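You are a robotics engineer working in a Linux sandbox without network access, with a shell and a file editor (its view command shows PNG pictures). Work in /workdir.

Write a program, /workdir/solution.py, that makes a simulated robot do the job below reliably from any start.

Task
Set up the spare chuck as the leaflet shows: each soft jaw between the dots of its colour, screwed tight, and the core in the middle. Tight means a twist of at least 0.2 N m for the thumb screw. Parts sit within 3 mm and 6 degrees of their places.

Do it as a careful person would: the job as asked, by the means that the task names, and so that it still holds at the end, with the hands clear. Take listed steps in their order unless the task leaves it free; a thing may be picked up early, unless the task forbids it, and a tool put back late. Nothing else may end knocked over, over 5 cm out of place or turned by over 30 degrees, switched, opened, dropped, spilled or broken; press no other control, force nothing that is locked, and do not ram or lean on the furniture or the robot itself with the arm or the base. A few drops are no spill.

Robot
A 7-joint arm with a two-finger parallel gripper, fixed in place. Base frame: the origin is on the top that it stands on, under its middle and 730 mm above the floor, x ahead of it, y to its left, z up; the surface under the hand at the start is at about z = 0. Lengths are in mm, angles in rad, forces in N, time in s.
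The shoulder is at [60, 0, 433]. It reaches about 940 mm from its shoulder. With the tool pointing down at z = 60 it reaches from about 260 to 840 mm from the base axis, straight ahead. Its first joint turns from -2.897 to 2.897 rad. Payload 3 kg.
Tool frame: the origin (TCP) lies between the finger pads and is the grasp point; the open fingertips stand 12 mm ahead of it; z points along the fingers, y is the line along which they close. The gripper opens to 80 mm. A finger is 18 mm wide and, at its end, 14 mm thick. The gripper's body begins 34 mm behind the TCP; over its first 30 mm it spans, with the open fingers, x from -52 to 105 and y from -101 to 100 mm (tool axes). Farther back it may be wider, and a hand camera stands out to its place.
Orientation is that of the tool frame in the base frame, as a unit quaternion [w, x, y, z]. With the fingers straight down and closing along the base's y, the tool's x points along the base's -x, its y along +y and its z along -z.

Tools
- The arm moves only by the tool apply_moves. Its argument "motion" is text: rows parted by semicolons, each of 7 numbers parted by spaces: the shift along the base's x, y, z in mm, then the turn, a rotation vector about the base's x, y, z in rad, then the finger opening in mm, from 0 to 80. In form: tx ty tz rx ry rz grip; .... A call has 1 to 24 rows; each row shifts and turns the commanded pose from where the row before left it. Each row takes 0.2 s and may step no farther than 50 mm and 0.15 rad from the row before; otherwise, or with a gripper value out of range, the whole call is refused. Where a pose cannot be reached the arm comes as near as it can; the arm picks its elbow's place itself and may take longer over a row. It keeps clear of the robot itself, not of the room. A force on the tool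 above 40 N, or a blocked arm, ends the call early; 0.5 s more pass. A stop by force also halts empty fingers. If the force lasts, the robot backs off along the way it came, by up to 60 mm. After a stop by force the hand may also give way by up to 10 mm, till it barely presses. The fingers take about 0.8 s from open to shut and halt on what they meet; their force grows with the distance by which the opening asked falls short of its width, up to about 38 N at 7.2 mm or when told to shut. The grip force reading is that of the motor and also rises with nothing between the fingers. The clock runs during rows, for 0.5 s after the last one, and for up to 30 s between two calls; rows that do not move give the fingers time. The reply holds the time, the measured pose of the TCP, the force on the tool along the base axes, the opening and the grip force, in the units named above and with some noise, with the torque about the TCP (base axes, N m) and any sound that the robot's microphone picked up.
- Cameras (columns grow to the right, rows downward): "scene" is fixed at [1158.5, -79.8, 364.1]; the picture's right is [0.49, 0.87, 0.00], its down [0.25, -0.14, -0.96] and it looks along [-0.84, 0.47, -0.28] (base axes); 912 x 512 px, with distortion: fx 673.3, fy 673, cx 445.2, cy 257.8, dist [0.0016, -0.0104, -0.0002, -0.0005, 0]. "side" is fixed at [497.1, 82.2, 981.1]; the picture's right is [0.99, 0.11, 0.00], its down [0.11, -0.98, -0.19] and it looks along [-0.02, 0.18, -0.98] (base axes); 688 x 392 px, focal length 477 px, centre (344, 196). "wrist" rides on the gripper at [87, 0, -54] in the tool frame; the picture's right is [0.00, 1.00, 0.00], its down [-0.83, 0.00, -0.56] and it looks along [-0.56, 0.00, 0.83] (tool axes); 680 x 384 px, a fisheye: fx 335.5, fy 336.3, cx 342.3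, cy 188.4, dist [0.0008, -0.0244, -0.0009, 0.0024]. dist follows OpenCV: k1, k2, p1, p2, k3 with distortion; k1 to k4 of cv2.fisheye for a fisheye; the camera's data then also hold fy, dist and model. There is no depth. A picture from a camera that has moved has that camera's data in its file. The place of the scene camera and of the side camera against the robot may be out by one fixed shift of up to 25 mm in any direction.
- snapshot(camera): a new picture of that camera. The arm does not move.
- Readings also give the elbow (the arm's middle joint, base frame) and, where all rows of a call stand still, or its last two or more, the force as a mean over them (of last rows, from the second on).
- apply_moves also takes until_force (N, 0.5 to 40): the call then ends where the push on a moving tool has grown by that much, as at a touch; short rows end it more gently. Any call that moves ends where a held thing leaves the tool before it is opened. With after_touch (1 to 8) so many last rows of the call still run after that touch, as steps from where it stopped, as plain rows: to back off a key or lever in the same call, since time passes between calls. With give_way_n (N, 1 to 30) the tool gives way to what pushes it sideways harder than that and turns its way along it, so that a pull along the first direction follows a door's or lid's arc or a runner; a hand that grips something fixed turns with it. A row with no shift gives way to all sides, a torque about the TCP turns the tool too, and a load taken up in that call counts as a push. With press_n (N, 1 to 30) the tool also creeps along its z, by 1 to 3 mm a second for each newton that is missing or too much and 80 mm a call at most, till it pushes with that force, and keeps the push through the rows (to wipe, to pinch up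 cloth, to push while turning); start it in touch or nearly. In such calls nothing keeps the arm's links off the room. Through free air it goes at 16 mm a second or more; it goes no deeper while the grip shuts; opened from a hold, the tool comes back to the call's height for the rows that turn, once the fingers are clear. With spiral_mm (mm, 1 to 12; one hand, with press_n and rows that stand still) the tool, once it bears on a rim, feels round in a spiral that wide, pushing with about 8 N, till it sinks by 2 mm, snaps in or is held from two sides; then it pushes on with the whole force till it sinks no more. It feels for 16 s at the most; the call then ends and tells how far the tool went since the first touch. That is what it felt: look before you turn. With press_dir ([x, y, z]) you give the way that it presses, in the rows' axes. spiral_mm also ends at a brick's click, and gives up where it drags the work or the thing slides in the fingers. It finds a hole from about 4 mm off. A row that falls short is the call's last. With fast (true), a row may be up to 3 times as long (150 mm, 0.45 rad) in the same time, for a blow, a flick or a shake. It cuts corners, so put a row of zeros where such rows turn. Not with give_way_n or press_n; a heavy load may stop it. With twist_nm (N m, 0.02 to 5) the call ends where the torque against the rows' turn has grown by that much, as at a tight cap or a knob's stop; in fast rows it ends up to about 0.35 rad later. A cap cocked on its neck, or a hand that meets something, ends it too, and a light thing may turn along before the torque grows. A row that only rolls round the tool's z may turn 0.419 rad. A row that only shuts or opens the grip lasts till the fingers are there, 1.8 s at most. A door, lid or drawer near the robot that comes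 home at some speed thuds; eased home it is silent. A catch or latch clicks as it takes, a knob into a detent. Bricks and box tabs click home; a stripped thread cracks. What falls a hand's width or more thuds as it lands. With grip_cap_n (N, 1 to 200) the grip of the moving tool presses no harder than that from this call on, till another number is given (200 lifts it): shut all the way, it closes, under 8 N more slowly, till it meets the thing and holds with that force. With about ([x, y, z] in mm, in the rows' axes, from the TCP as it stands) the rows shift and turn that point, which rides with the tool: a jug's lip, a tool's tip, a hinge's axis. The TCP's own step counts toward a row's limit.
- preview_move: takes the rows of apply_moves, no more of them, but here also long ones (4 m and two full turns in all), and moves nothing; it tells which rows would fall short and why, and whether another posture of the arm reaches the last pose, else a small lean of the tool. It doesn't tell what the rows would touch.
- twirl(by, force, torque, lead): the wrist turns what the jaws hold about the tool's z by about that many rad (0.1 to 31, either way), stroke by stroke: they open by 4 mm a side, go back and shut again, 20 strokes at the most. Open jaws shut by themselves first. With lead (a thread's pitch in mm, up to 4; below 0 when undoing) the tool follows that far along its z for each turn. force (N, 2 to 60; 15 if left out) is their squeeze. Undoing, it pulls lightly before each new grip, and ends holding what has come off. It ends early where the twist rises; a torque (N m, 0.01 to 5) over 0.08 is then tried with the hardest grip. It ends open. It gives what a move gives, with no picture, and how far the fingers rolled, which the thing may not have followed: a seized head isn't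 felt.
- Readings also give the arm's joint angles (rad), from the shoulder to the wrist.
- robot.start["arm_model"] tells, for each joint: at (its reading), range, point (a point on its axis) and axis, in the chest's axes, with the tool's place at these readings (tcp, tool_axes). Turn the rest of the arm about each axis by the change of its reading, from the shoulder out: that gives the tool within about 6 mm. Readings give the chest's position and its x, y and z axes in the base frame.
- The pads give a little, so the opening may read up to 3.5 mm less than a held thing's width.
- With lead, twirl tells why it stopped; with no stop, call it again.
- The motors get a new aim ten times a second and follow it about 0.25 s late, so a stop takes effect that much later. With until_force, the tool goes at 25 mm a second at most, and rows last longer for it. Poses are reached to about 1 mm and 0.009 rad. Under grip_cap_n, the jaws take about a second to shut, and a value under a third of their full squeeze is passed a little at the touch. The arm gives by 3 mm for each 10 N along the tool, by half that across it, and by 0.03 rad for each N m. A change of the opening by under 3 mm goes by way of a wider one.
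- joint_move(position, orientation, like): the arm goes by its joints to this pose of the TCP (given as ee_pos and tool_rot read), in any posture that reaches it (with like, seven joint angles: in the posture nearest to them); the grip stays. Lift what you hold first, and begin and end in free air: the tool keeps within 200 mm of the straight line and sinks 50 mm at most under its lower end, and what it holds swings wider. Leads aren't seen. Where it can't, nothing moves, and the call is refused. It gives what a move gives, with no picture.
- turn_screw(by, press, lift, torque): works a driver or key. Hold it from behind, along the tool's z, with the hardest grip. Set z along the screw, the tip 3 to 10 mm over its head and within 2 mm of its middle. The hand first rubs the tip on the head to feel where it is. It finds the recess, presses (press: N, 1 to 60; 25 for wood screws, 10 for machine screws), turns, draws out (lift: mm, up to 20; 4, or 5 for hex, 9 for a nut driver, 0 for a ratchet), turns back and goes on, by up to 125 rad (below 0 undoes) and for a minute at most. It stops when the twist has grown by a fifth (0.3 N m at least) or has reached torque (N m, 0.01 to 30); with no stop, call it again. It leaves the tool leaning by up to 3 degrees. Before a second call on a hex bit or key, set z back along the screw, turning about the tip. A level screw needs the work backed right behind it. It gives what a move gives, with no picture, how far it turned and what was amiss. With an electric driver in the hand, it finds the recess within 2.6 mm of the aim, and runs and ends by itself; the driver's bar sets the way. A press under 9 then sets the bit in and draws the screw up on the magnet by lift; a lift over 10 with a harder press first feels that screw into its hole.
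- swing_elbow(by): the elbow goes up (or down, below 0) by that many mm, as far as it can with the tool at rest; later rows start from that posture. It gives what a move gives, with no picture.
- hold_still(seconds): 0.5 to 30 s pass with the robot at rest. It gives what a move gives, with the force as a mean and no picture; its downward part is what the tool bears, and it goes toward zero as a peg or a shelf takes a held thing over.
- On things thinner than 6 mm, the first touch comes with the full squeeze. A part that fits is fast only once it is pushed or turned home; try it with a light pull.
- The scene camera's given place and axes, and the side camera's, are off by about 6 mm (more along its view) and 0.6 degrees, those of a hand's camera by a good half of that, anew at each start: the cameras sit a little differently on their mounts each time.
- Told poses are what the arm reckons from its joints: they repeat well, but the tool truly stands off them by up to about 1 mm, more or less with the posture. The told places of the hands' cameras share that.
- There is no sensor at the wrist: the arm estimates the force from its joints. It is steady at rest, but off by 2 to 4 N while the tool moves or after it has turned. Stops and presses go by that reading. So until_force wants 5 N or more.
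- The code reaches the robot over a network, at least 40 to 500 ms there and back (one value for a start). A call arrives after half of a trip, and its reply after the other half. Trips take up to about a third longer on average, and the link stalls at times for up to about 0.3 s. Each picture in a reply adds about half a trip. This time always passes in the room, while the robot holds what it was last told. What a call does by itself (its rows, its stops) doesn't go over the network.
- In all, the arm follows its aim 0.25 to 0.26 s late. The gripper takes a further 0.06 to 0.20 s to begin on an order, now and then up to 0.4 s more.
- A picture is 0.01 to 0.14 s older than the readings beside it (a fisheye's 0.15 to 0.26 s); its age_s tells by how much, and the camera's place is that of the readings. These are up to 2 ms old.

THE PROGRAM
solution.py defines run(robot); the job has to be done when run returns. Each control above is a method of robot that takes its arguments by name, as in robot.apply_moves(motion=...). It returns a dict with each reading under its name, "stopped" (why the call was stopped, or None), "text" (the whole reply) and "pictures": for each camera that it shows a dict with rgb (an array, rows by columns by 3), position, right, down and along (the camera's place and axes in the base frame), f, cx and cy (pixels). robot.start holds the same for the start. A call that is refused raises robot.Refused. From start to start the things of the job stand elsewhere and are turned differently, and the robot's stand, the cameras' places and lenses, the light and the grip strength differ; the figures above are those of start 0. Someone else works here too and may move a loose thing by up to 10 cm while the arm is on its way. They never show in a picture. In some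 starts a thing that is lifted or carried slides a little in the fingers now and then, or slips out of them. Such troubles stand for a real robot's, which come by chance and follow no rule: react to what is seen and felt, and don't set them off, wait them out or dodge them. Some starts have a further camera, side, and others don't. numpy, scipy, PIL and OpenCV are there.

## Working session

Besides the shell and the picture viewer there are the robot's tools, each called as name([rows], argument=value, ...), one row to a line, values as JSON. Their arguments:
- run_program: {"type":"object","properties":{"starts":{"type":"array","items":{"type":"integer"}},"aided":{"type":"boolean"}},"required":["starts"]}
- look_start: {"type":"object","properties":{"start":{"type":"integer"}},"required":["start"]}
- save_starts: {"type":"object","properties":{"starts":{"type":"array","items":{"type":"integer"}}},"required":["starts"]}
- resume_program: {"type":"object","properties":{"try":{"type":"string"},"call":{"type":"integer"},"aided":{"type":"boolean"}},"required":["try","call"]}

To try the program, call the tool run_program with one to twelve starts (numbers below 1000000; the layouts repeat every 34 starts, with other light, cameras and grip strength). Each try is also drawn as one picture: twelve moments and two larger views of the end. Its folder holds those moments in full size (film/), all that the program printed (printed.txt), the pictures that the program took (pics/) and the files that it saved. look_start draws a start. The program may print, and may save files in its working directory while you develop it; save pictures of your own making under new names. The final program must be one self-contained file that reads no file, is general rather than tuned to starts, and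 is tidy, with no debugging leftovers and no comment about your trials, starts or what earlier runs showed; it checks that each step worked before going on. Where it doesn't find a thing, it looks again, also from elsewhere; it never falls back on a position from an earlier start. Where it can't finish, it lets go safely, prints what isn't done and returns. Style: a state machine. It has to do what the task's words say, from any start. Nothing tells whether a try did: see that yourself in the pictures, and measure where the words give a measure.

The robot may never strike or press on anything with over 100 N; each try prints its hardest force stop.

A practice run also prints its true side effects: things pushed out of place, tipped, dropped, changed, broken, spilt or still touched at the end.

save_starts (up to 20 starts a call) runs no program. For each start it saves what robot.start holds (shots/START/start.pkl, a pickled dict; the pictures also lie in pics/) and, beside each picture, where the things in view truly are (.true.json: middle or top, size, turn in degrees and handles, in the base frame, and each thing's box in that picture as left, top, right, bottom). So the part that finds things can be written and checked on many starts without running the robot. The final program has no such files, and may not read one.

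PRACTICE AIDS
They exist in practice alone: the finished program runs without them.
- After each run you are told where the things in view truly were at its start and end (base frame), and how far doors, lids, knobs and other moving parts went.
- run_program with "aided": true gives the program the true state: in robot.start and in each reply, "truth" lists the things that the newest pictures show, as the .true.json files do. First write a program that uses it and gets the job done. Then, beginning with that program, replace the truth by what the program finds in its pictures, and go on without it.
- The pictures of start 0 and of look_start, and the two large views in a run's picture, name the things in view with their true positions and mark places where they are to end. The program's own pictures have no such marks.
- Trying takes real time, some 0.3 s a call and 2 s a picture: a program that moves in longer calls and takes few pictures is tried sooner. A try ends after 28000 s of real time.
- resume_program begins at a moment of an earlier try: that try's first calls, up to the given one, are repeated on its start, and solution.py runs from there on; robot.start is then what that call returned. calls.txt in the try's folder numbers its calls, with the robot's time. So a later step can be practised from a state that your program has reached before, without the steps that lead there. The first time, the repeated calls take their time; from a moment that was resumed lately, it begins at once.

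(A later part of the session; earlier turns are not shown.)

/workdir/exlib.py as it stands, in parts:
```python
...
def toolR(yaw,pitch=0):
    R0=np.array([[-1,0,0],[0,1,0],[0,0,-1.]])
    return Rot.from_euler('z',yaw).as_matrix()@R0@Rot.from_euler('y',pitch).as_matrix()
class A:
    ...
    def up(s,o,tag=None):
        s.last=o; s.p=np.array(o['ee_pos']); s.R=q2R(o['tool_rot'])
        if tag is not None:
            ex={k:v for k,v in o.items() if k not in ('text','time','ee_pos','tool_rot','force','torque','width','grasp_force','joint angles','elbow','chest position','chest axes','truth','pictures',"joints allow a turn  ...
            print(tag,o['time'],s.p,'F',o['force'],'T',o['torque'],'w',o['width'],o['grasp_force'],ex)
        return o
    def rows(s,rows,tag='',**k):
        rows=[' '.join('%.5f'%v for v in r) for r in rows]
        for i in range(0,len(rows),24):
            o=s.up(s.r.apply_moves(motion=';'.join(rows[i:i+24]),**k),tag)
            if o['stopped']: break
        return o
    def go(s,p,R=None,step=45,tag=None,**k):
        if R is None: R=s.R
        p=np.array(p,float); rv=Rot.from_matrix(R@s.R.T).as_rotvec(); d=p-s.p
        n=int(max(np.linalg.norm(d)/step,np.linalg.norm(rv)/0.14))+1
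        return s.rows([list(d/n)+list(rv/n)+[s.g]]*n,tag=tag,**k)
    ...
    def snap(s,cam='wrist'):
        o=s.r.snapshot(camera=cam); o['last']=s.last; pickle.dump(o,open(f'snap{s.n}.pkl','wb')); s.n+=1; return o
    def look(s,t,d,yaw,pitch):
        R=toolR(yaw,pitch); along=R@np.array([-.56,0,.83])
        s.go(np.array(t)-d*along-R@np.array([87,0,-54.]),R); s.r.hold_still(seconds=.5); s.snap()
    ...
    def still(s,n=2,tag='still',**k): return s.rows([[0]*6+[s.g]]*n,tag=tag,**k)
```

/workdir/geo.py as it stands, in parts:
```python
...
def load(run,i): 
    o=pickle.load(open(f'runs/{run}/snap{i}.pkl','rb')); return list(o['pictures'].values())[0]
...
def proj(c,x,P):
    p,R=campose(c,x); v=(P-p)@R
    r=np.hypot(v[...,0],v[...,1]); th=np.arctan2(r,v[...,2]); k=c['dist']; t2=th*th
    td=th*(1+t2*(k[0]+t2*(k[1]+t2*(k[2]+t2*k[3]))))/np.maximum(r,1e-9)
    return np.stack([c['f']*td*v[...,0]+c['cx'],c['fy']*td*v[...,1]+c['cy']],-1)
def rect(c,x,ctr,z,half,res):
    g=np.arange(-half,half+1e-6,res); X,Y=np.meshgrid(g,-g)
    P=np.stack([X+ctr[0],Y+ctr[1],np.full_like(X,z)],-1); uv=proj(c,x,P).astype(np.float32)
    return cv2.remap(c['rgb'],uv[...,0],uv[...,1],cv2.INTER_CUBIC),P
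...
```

View /workdir/pics/m.png

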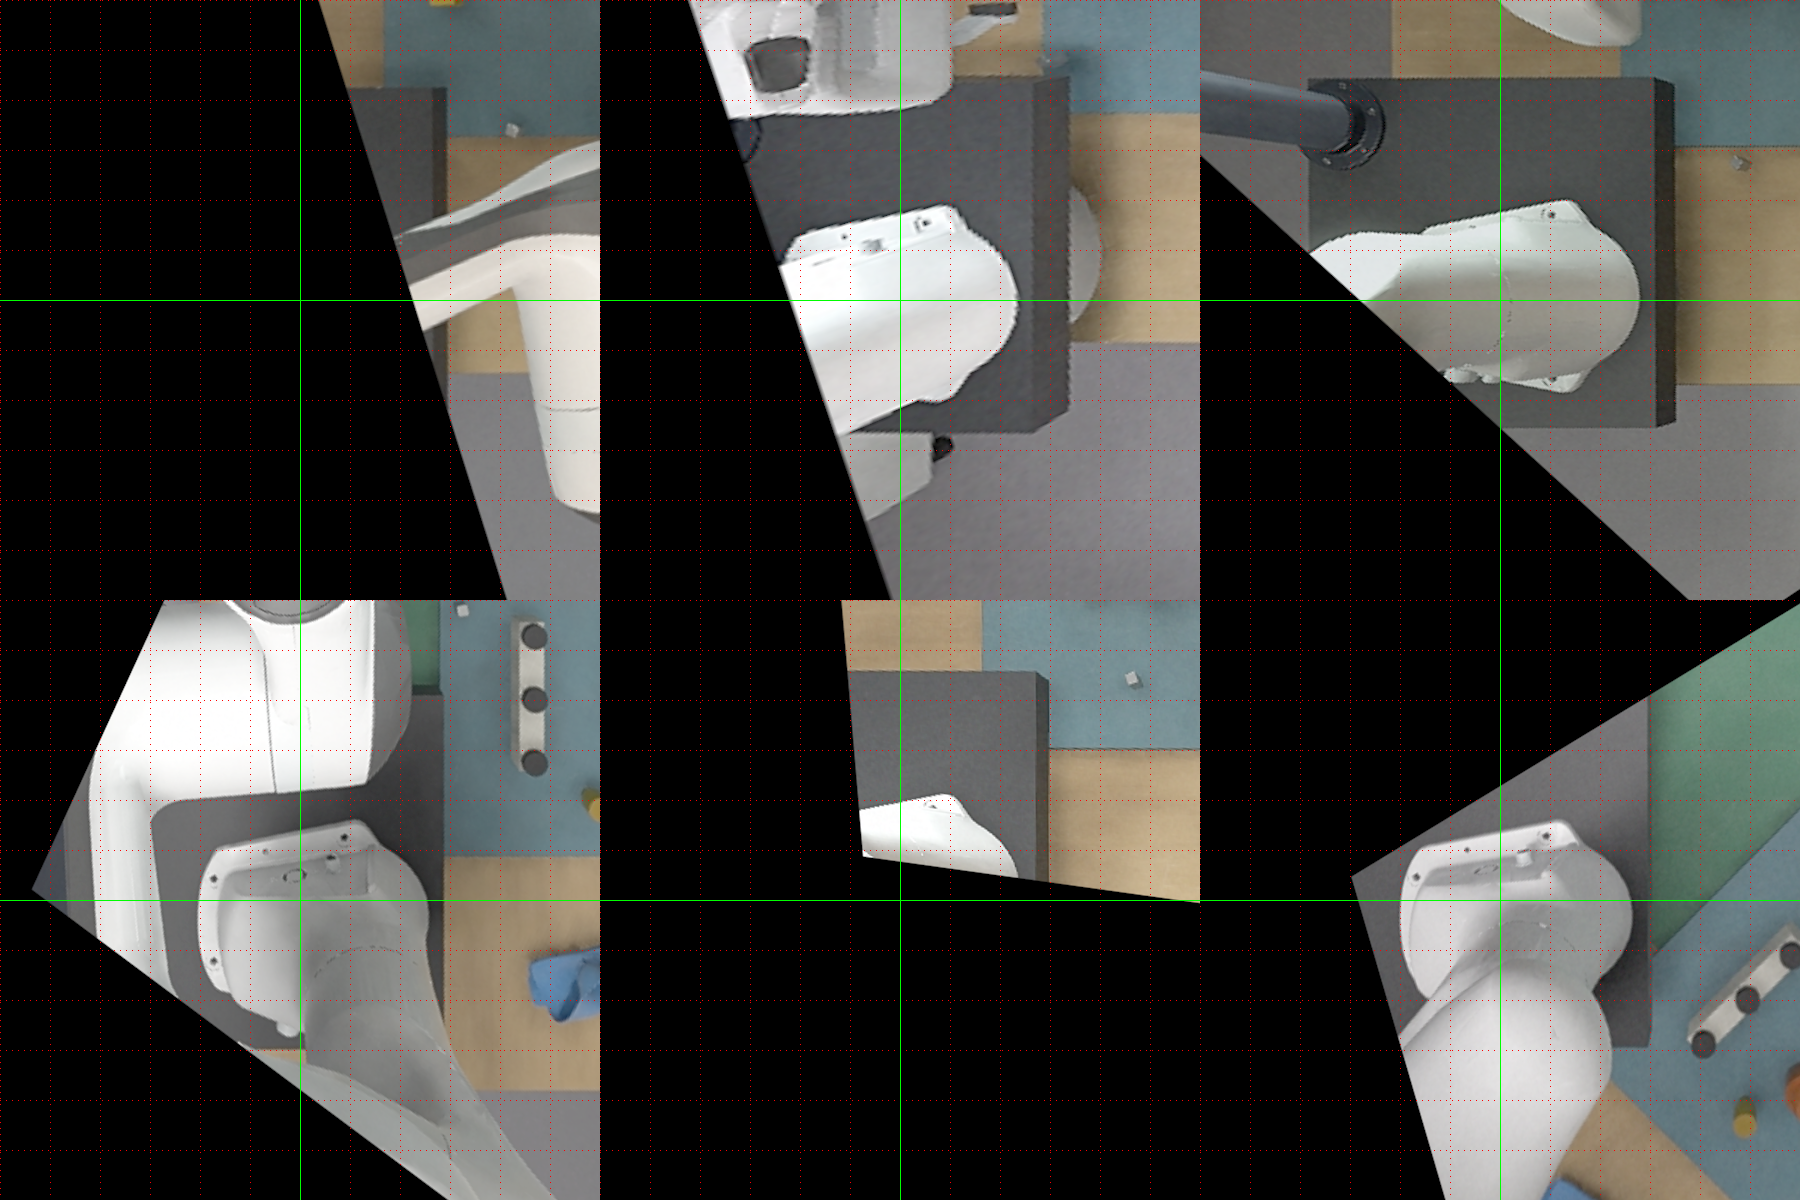

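```bash
cd /workdir; cat exlib.py > solution.py; cat >> solution.py <<'E'
def run(robot):
    a=A(robot); Z=np.array([0,0,1.])
    def prev(way):
        p,R=a.p,a.R;rows=[]
        for q,S in way:
            rows.append(' '.join('%.4f'%v for v in list(np.array(q)-p)+list(Rot.from_matrix(S@R.T).as_rotvec())+[a.g])); p,R=np.array(q),S
        return robot.preview_move(motion=';'.join(rows))['text']
    a.g=30
    # table contact with tilted hand
    for t in (0,-0.5,-0.9,-1.1):
        R=toolR(0,t); a.go([560,20,110],R); a.go([560,20,18 if t==0 else 70],R); a.go([560,20,0],R,step=4,until_force=7,tag=f'table {t}'); a.still(2,None,press_n=3); print('   ',t,a.p); a.go([560,20,110],R)
    for t in (0.7,0.9,1.1):
        R=toolR(0,t); a.go([450,20,110],R); a.go([450,20,45],R); a.go([450,20,0],R,step=4,until_force=7,tag=f'table {t}'); a.still(2,None,press_n=3); print('   ',t,a.p); a.go([450,20,110],R)
    a.go([450,20,150],toolR(0))
    for x in (260,230,215,205,195,185,175):
        print('front',x,prev([([330,150,60],toolR(np.pi)),([x,170,40],toolR(np.pi))]))
    a.go([380,200,200],toolR(1.5)); a.go([300,250,200],toolR(3.0)); a.look([150,200,80],220,3.4,-0.0); a.look([140,220,80],230,4.2,-0.1)
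    print(a.last['text'])
    R=toolR(np.pi/2,0.78)
    R=toolR(-np.pi/2+2*np.pi,0.78)
    a.go([200,380,200],toolR(4.7)); a.go([100,380,150],toolR(4.7,-0.78),tag='tilt');print(a.last['text'])
    a.go([100,380,150],toolR(4.7));a.go([100,380,150],toolR(3.1));a.go([100,380,150],toolR(1.57))
    R=toolR(np.pi/2,0.78); a.go([40,380,150],R); print(a.last['text']); a.snap()
    for y in (300,260,240,230,222,215,205):
        print('side',y,prev([([40,300,40],R),([40,y,28],R)]))
    a.go([40,300,40],R); a.snap(); a.go([40,260,28],R);a.snap(); a.go([40,200,28],R,step=4,until_force=7,tag='plate'); a.snap('scene'); a.snap('side')
E
```

```text
(no output)
```

run_program(starts=[0])

```text
start 0: the program ran to its end; ended at 76 s after 74 calls; force stops 0; side effects: none; picture: runs/006_start0/film.png
truly, at the start (base frame, mm): depth stop middle [714.0, 424.0, 28.0], turned 119.0 degrees; tenon block middle [434.0, 145.0, 11.0], turned -151.0 degrees; red soft jaw middle [222.0, 347.0, 20.0], turned -126.0 degrees; tenon block middle [105.0, 332.0, 19.0], turned -16.0 degrees; yellow soft jaw middle [170.0, 348.0, 20.0], turned 90.0 degrees; tenon block middle [294.0, 138.0, 6.0], turned -10.0 degrees; blue soft jaw middle [343.0, 366.0, 20.0], turned 67.0 degrees; round mould core middle [740.0, 370.0, 35.0], turned 0.0 degrees; thumb screw middle [640.0, 250.0, 33.0], turned 0.0 degrees; thumb screw middle [705.0, 250.0, 33.0], turned 0.0 degrees; thumb screw middle [770.0, 250.0, 33.0], turned 0.0 degrees; spare chuck middle [470.0, 290.0, 35.0], turned 0.0 degrees; chuck kit board middle [470.0, 320.0, 21.0], turned 0.0 degrees
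truly, at the end (base frame, mm): depth stop middle [714.0, 424.0, 28.0], turned 119.0 degrees; tenon block middle [434.0, 145.0, 11.0], turned -151.0 degrees; red soft jaw middle [222.0, 347.0, 20.0], turned -126.0 degrees; tenon block middle [105.0, 332.0, 19.0], turned -16.0 degrees; yellow soft jaw middle [170.0, 348.0, 20.0], turned 90.0 degrees; tenon block middle [294.0, 138.0, 6.0], turned -10.0 degrees; blue soft jaw middle [343.0, 366.0, 20.0], turned 67.0 degrees; round mould core middle [740.0, 370.0, 35.0], turned 0.0 degrees; thumb screw middle [640.0, 250.0, 33.0], turned 0.0 degrees; thumb screw middle [705.0, 250.0, 33.0], turned 0.0 degrees; thumb screw middle [770.0, 250.0, 33.0], turned 0.0 degrees; spare chuck middle [470.0, 290.0, 35.0], turned 0.0 degrees
 1.1 [449.1  20.3  25.2]
front 260 every row is in reach
front 230 every row is in reach
front 215 every row is in reach
front 205 every row is in reach
front 195 would fall short: row 2 (row 2: the arm would meet the robot's body; short by 6.0 mm and 0.0 rad; no clear posture reaches the last pose from here; it does with the tool turned by [-0.192, 0.192, 0.0] rad about the base axes)
front 185 would fall short: row 2 (row 2: the arm would meet the robot's body; short by 15.0 mm and 0.0 rad; no clear posture reaches the last pose from here; it does with the tool turned by [-0.367, 0.367, 0.0] rad about the base axes)
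front 175 would fall short: row 2 (row 2: the arm would meet the robot's body; short by 26.0 mm and 0.0 rad; no clear posture reaches the last pose from here; it does with the tool turned by [0.0, 0.524, 0.0] rad about the base axes)
time: 54.9
ee_pos: [167.1, 267.2, 212.9]
tool_rot: [0.029, 0.86, 0.507, -0.043]
force: [-0.7, 1.3, -5.7]
torque: [-0.04, 0.75, -0.04]
width: 30.0
grasp_force: 0.0
joint angles: [0.147, -0.524, 1.304, 2.941, 0.915, 0.689, -3.637]
elbow: [-88.9, 59.0, 717.9]
joints allow a turn about the tool's z of: [0.349, -0.349]
chest position: [-0.2, -0.1, 433.0]
chest axes: [[1.0, 0.0, 0.0], [0.0, 1.0, 0.0], [0.0, 0.0, 1.0]]
tilt 59.6 [100.  378.9 150.2] F [-0.1, 1.1, -2.6] T [-0.1, 0.7, -0.13] w 30.0 0.0 {}
time: 59.6
ee_pos: [100.0, 378.9, 150.2]
tool_rot: [0.267, 0.658, 0.651, -0.269]
force: [-0.1, 1.1, -2.6]
torque: [-0.1, 0.7, -0.13]
width: 30.0
grasp_force: 0.0
joint angles: [-1.129, -0.572, 2.634, 2.194, 0.209, 1.241, -3.389]
elbow: [-2.9, 226.9, 660.0]
joints allow a turn about the tool's z of: [2.618, -0.349]
chest position: [-0.2, -0.1, 433.0]
chest axes: [[1.0, 0.0, 0.0], [0.0, 1.0, 0.0], [0.0, 0.0, 1.0]]
time: 69.1
ee_pos: [41.1, 379.4, 151.3]
tool_rot: [-0.268, -0.654, 0.654, -0.27]
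force: [-0.5, 0.3, -4.1]
torque: [-0.11, 0.47, -0.16]
width: 30.0
grasp_force: 0.0
joint angles: [-0.649, -0.759, 2.276, 2.169, 0.534, 1.368, -0.398]
elbow: [-106.1, 205.0, 625.1]
joints allow a turn about the tool's z of: [0.0, -3.491]
chest position: [-0.2, -0.1, 433.0]
chest axes: [[1.0, 0.0, 0.0], [0.0, 1.0, 0.0], [0.0, 0.0, 1.0]]
side 300 every row is in reach
side 260 every row is in reach
side 240 every row is in reach
side 230 every row is in reach
side 222 every row is in reach
side 215 every row is in reach
side 205 every row is in reach
plate 75.9 [ 40.3 202.1  27.5] F [-1.8, -0.2, -0.7] T [0.04, -0.26, 0.03] w 30.0 0.0 {}
```

```bash
cd /workdir; cat > pr.sh <<'E'
sed -E "s/the commanded pose now lies on the row's line, as far along as the tool got//g; s/the force on the tool changed by as much as was asked/TOUCH/g; s/, 'stopped in row.*//" $1/printed.txt | grep -v -E "^(chest|torque|width|grasp_force|force|time|tool_rot)" | cut -c1-${2:-260}
E
sh pr.sh runs/006_start0
```

```text
table 0 4.1 [560.3  19.2  12.2] F [-0.9, 1.3, 0.8] T [-0.19, 0.01, -0.02] w 30.0 0.0 {'stopped': "stopped in row 4: TOUCH; "
    0 [560.3  19.3  12.2]
table -0.5 9.5 [561.1  20.5  81.6] F [0.2, -0.2, 0.7] T [-0.01, 0.08, -0.05] w 30.0 0.2 {'out of reach, approached as far as the arm can': 'row 2 (row 2: joint 6 at its end (1 is at the shoulder); short by 3.0 mm and 0.0 rad)'}
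    -0.5 [561.8  19.8  80.5]
table -0.9 13.5 [560.9  20.7 109.5] F [1.0, -0.1, 0.0] T [-0.03, 0.05, -0.09] w 30.0 0.0 {'out of reach, approached as far as the arm can': 'row 1 (row 1: joint 6 at its end (1 is at the shoulder); short by 3.0 mm and 0.017 rad)'}
table -0.9 14.3 [560.9  20.7 108.4] F [1.1, 1.1, -0.3] T [-0.13, 0.05, -0.03] w 30.0 0.1 {'out of reach, approached as far as the arm can': 'row 1 (row 1: joint 6 at its end (1 is at the shoulder); short by 3.0 mm and 0.017 rad)'}
    -0.9 [561.6  20.4 106.9]
table -1.1 18.4 [562.5  20.  106.8] F [0.2, -0.5, 0.4] T [0.02, 0.07, 0.01] w 30.0 0.0 {'out of reach, approached as far as the arm can': 'row 1 (row 1: joint 6 at its end (1 is at the shoulder); short by 4.0 mm and 0.017 rad)'}
table -1.1 19.2 [562.1  20.3 106.8] F [-0.3, 0.3, -0.3] T [-0.03, -0.08, -0.02] w 30.0 0.0 {'out of reach, approached as far as the arm can': 'row 1 (row 1: joint 6 at its end (1 is at the shoulder); short by 4.0 mm and 0.017 rad)'}
    -1.1 [563.7  20.4 105.2]
table 0.7 26.8 [450.9  19.9  15.3] F [1.0, 2.7, 1.8] T [-0.19, 0.17, 0.25] w 30.0 0.0 {'stopped': "stopped in row 10: TOUCH; "
    0.7 [449.4  19.5  15.1]
table 0.9 33.7 [449.9  20.4  14.6] F [0.7, 0.0, 1.8] T [0.0, -0.05, -0.12] w 30.0 0.1 {'stopped': "stopped in row 10: TOUCH; "
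    0.9 [449.8  20.4  14.6]
table 1.1 39.8 [449.5  20.5  26.2] F [1.4, -0.3, -0.7] T [-0.05, 0.2, -0.07] w 30.0 0.0 {'stopped': "stopped in row 7: TOUCH; "
    1.1 [449.1  20.3  25.2]
front 260 every row is in reach
front 230 every row is in reach
front 215 every row is in reach
front 205 every row is in reach
front 195 would fall short: row 2 (row 2: the arm would meet the robot's body; short by 6.0 mm and 0.0 rad; no clear posture reaches the last pose from here; it does with the tool turned by [-0.192, 0.192, 0.0] rad about the base axes)
front 185 would fall short: row 2 (row 2: the arm would meet the robot's body; short by 15.0 mm and 0.0 rad; no clear posture reaches the last pose from here; it does with the tool turned by [-0.367, 0.367, 0.0] rad about the base axes)
front 175 would fall short: row 2 (row 2: the arm would meet the robot's body; short by 26.0 mm and 0.0 rad; no clear posture reaches the last pose from here; it does with the tool turned by [0.0, 0.524, 0.0] rad about the base axes)
ee_pos: [167.1, 267.2, 212.9]
joint angles: [0.147, -0.524, 1.304, 2.941, 0.915, 0.689, -3.637]
elbow: [-88.9, 59.0, 717.9]
joints allow a turn about the tool's z of: [0.349, -0.349]
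tilt 59.6 [100.  378.9 150.2] F [-0.1, 1.1, -2.6] T [-0.1, 0.7, -0.13] w 30.0 0.0 {}
ee_pos: [100.0, 378.9, 150.2]
joint angles: [-1.129, -0.572, 2.634, 2.194, 0.209, 1.241, -3.389]
elbow: [-2.9, 226.9, 660.0]
joints allow a turn about the tool's z of: [2.618, -0.349]
ee_pos: [41.1, 379.4, 151.3]
joint angles: [-0.649, -0.759, 2.276, 2.169, 0.534, 1.368, -0.398]
elbow: [-106.1, 205.0, 625.1]
joints allow a turn about the tool's z of: [0.0, -3.491]
side 300 every row is in reach
side 260 every row is in reach
side 240 every row is in reach
side 230 every row is in reach
side 222 every row is in reach
side 215 every row is in reach
side 205 every row is in reach
plate 75.9 [ 40.3 202.1  27.5] F [-1.8, -0.2, -0.7] T [0.04, -0.26, 0.03] w 30.0 0.0 {}
```

```bash
cd /workdir; python3 - <<'E'
import pickle
from PIL import Image
P=[list(pickle.load(open(f'runs/006_start0/snap{i}.pkl','rb'))['pictures'].values())[0]['rgb'] for i in range(7)]
W=Image.new('RGB',(2040,1300))
for k in range(5): W.paste(Image.fromarray(P[k]).point(lambda v:255*(v/255)**.7),((k%3)*680,(k//3)*384))
W.paste(Image.fromarray(P[6]),(1360,384))
W.paste(Image.fromarray(P[5]).crop((100,100,500,310)).resize((1000,525),Image.BICUBIC).point(lambda v:255*(v/255)**.7),(0,770))
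W.save('pics/m.png')
E
```

```text
(no output)
```

View /workdir/pics/m.png

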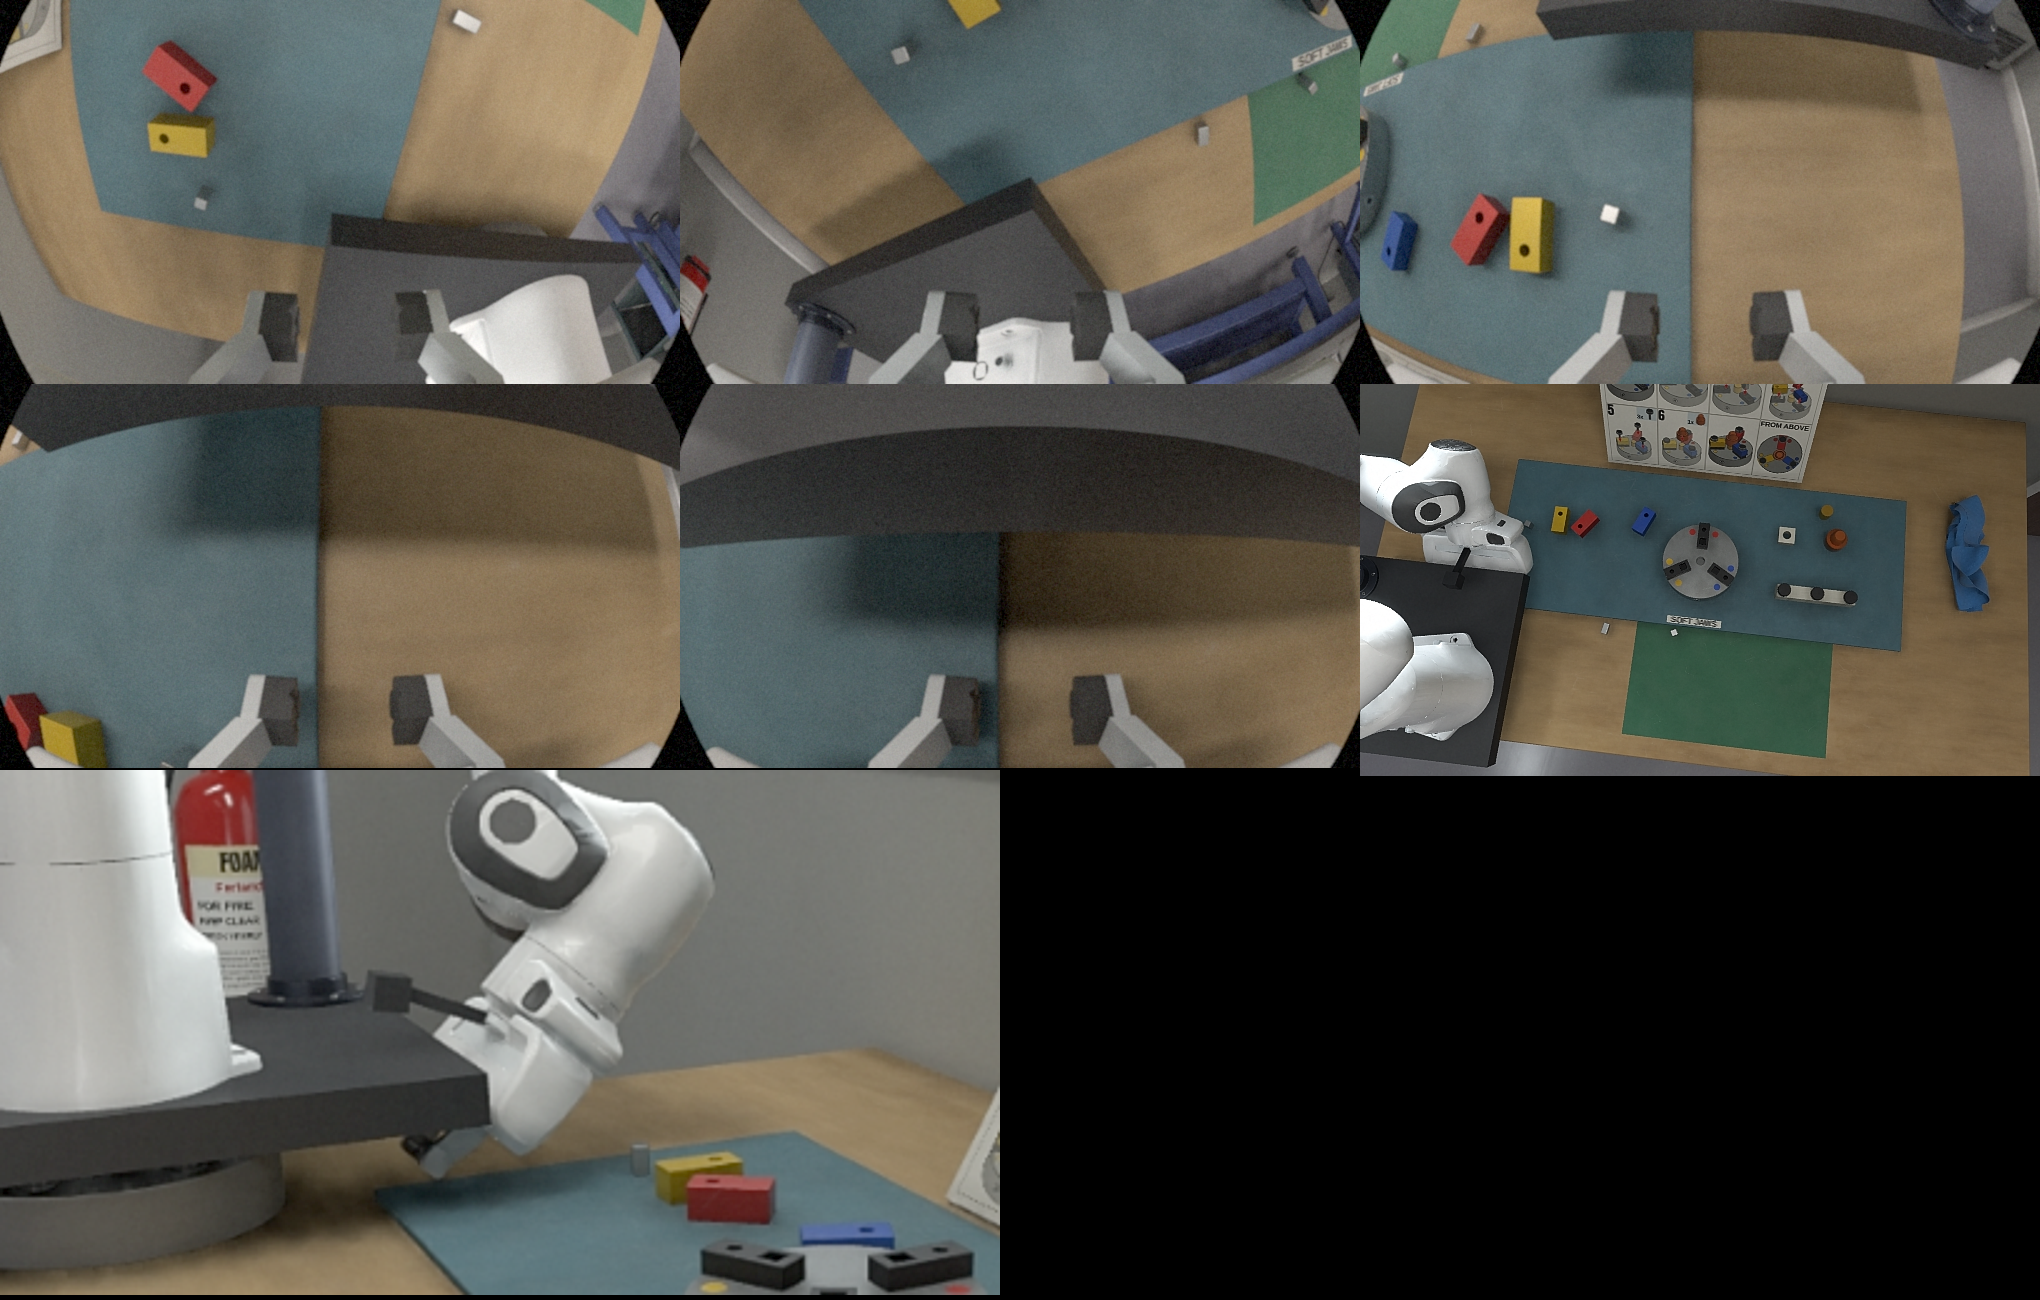

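```bash
cd /workdir; cat > meas.py <<'E'
from geo import *
x=np.load('cal0.npy')[:6]
def tri(obs,p0):
    r=least_squares(lambda P:np.concatenate([proj(load(*k),x,P)-uv for k,uv in obs]),p0); print(r.x,r.fun.round(1))
r='006_start0'
tri([((r,0),(332,213)),((r,1),(352,179)),((r,2),(190,38))],[150,220,65])
tri([((r,0),(332,247)),((r,1),(350,201)),((r,2),(177,12))],[150,220,100])
r='004_start0'
# side-on rectification of held / standing parts in the tool's y-z plane
def toolpose(c):
    R=np.c_[c['right'],c['down'],c['along']]; a=np.radians(34.2)
    M=np.array([[0,1,0],[-np.cos(a),0,-np.sin(a)],[-np.sin(a),0,np.cos(a)]]).T
    Rt=R@M.T; return c['position']-Rt@[86.6,0,-53.2],Rt
def grid(im,half,res,st=10):
    im=(255*(np.clip(im/190.,0,1))**.6).astype(np.uint8); n=im.shape[0]
    for k in np.arange(-100,101,st):
        i=int(round((k+half)/res))
        if 0<=i<n: im[i,::5]=(0,255,0) if k==0 else (255,255,255); im[::5,i]=(0,255,0) if k==0 else (255,255,255)
    return im
def side(c,ctr,half=40,res=.16):
    g=np.arange(-half,half+1e-6,res); X,Y=np.meshgrid(g,-g); u=c['right']*[1,1,0];u/=np.linalg.norm(u)
    P=np.array(ctr)+X[...,None]*u+Y[...,None]*[0,0,1]; uv=proj(c,x,P).astype(np.float32)
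    return grid(cv2.remap(c['rgb'],uv[...,0],uv[...,1],cv2.INTER_CUBIC),half,res)
W=[grid(rect(load('003_start0',4),x,[650,250],42,40,.16)[0],40,.16),grid(rect(load('003_start0',4),x,[770,250],42,40,.16)[0],40,.16),grid(rect(load('003_start0',4),x,[640,370],22,40,.16)[0],40,.16),grid(rect(load('003_start0',3),x,[170,348],32,40,.16)[0],40,.16)]
c=load(r,13);W.append(side(c,toolpose(c)[0]-[0,0,20]))
c=load(r,9);W.append(side(c,toolpose(c)[0]-[0,0,10]))
W.append(grid(rect(load('003_start0',0),x,[470,170],8,80,.32)[0],80,.32))
c=load(r,17);print(c['position'])
W.append(cv2.resize(np.ascontiguousarray((255*(c['rgb'][155:285,305:435]/255.)**.6).astype(np.uint8)),(501,501),interpolation=cv2.INTER_CUBIC))
W2=[cv2.resize(np.ascontiguousarray((255*(load(r,k)['rgb'][y:y+90,xx:xx+90]/255.)**.6).astype(np.uint8)),(501,501),interpolation=cv2.INTER_CUBIC) for k,xx,y in ((10,370,215),(14,372,228),(21,320,150),(10,595,350))]
cv2.imwrite('pics/m.png',np.vstack([np.hstack(W[:4]),np.hstack(W[4:]),np.hstack(W2)])[...,::-1])
E
python3 meas.py
```

```text
[147.52  215.098  70.322] [ 0.9  0.8  0.1  0.2 -0.3  1.3]
[144.954 215.539  98.59 ] [-0.9 -3.3 -0.   6.8  0.4  4. ]
[1158.5  -79.8  364.1]
```

View /workdir/pics/m.png

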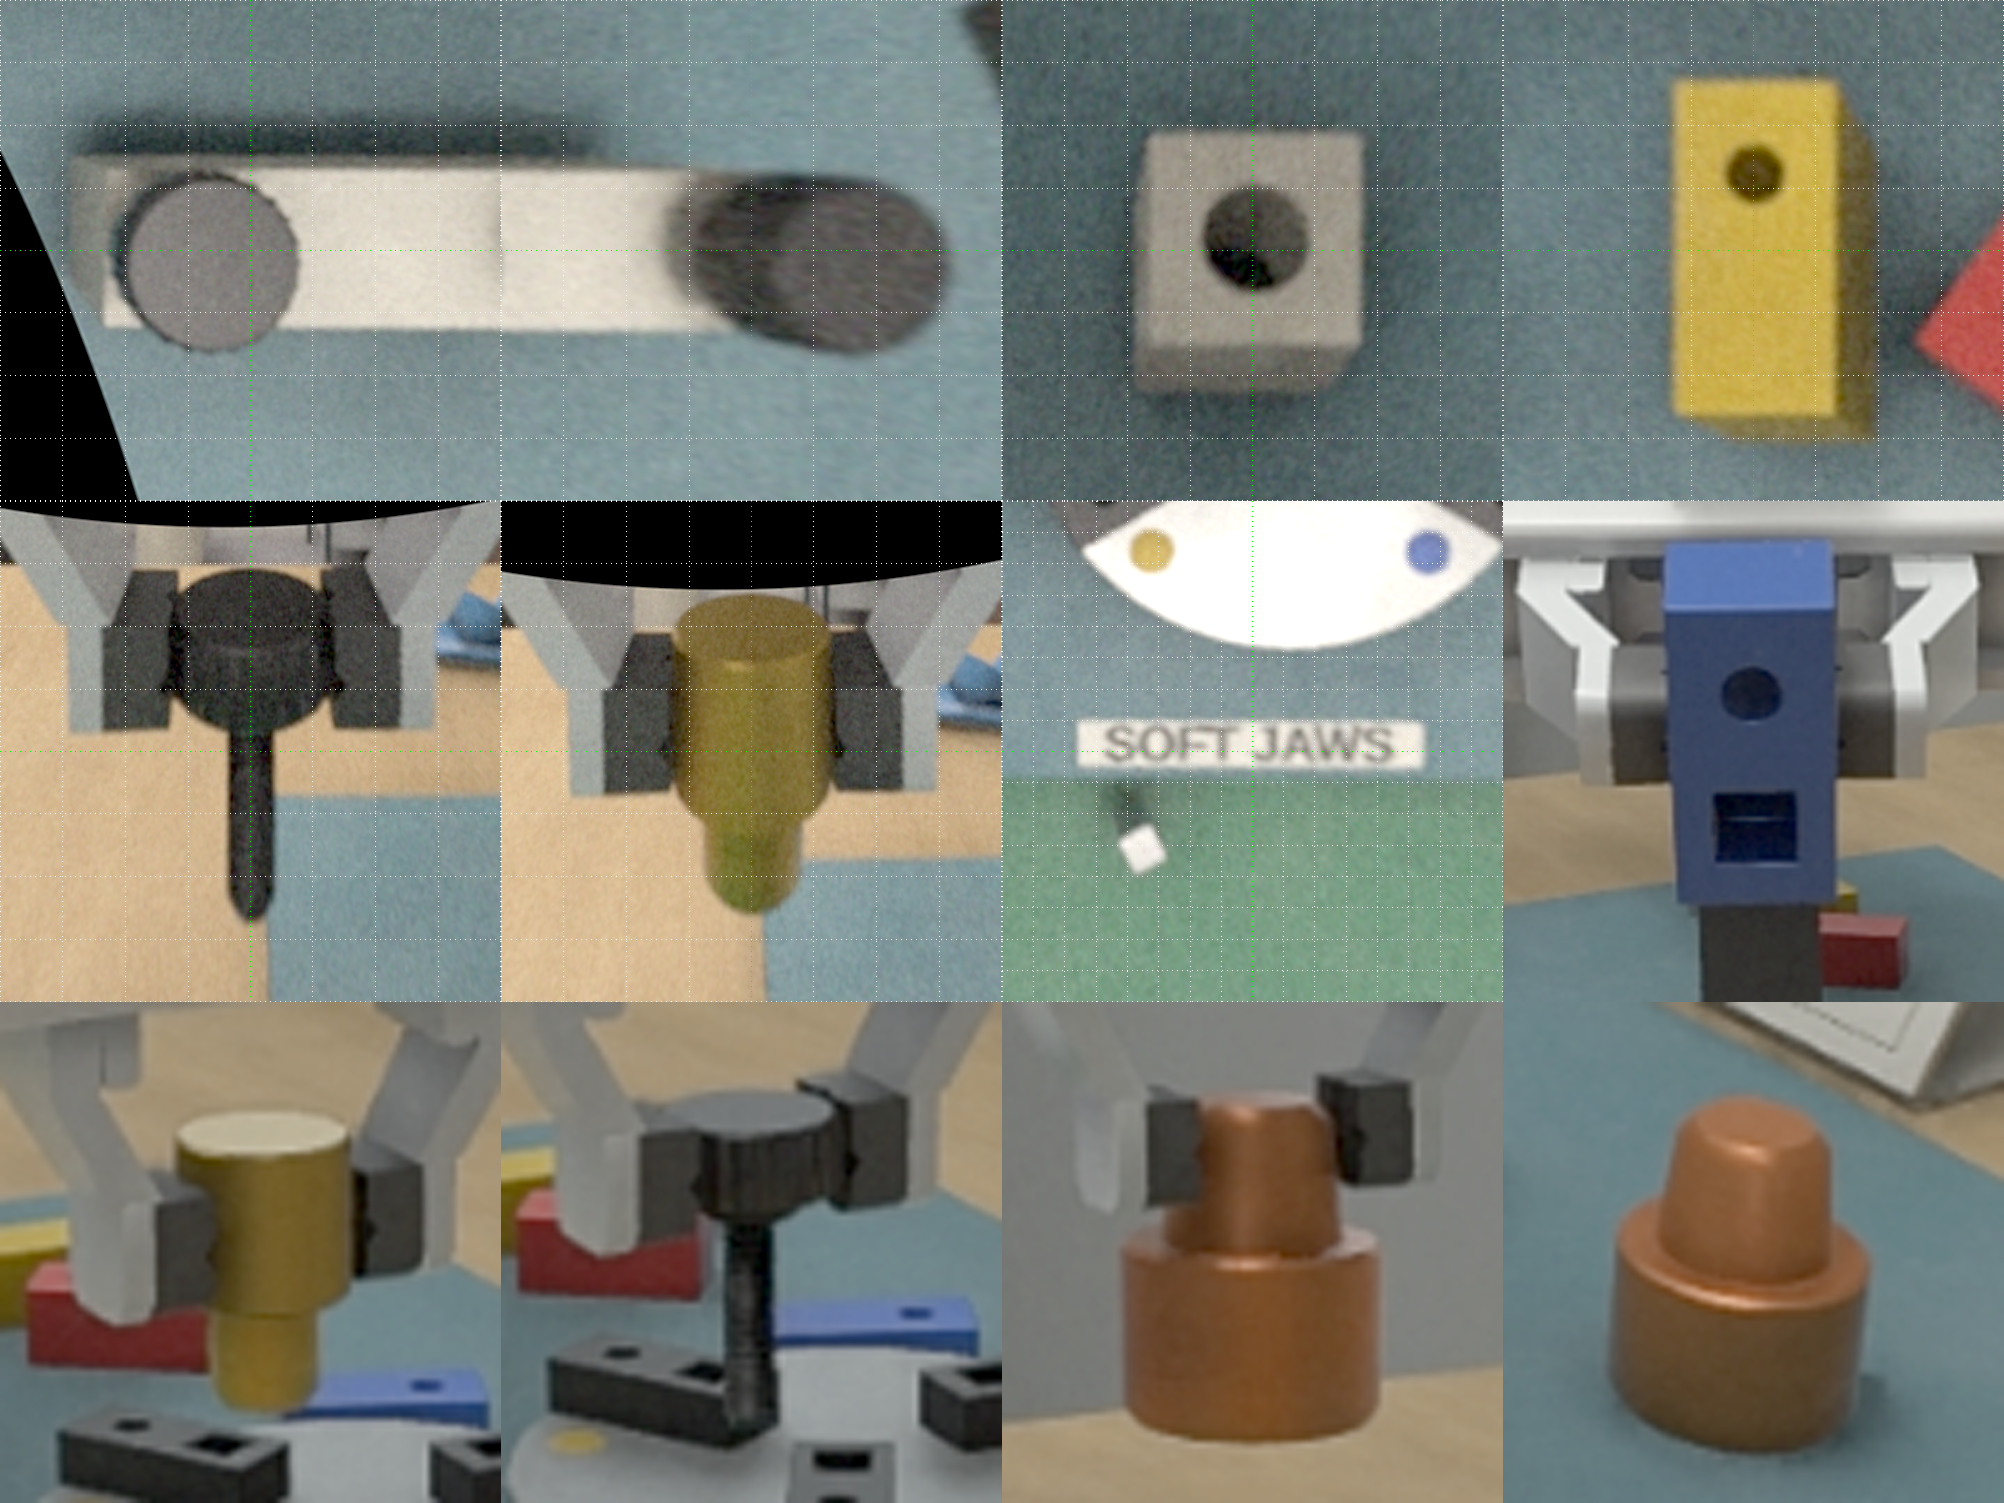

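```bash
cd /workdir; cat exlib.py > solution.py; cat >> solution.py <<'E'
import time
def fk(m,q):
    R=np.eye(3);t=np.zeros(3)
    for p,a,q0,qi in zip(m['point'],m['axis'],m['at'],q):
        a=np.array(a)/np.linalg.norm(a);Ri=Rot.from_rotvec(a*(qi-q0)).as_matrix(); ti=p-Ri@p
        t=R@ti+t;R=R@Ri
    return R@m['tcp']+t+[0,0,433],R@np.array(m['tool_axes']).T
def run(robot):
    a=A(robot); m=robot.start['arm_model']; t0=time.time()
    def jm(q):
        p,R=fk(m,q); x=Rot.from_matrix(R).as_quat(); q0=np.array(a.last['joint angles']); t=a.last['time']; r0=time.time()
        try:
            o=a.up(robot.joint_move(position=list(p),orientation=[x[3],*x[:3]],like=list(q)))
            print('dq',np.array(q)-q0,'dt %.1f real %.1f'%(o['time']-t,time.time()-r0),'errq',1000*(np.array(o['joint angles'])-q),'errp',a.p-p,[k for k in o if k not in robot.start])
        except robot.Refused as e: print('refused',np.array(q)-q0,e)
    jm([0,0,0,2.3,0,0.84,0]); jm([0.2,0,0,2.3,0,0.84,0]); jm([0.6,0,0,2.3,0,0.84,0]); jm([0.6,0,0,2.3,0,0.84,-3.3]); jm([-0.6,0.1,0,2.3,0,0.74,1.8])
    jm([0.8,0.1,0,2.3,0,0.74,1.8]); jm([0.3,0.1,0.5,2.3,0,0.74,1.8]); jm([0.3,0.1,0,2.3,1,0.2,0]); jm([0.3,0.1,0,2.3,-1,0.2,0]);jm([0.3,0.1,0,2.3,0,0.74,2.0])
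    for rv,n,k in((.418,13,{}),(-.418,13,{}),(.44,12,dict(fast=True)),(-.44,12,dict(fast=True)),(.418,13,dict(twist_nm=.3)),(-.418,13,dict(twist_nm=.3))):
        t=a.last['time']; z=-a.R[:,2]
        try:
            o=a.rows([[0,0,0,*(z*rv),80]]*n,tag='roll',**k); print('   dt',o['time']-t,o['joint angles'])
        except robot.Refused as e: print(e)
    r0=time.time(); robot.hold_still(seconds=10); print('hold real',time.time()-r0)
    r0=time.time(); a.snap(); print('snap real',time.time()-r0)
    r0=time.time(); x=np.random.rand(300,300); [np.sin(x) for i in range(500)]; print('cpu',time.time()-r0,'total',time.time()-t0,t0)
E
```

```text
(no output)
```

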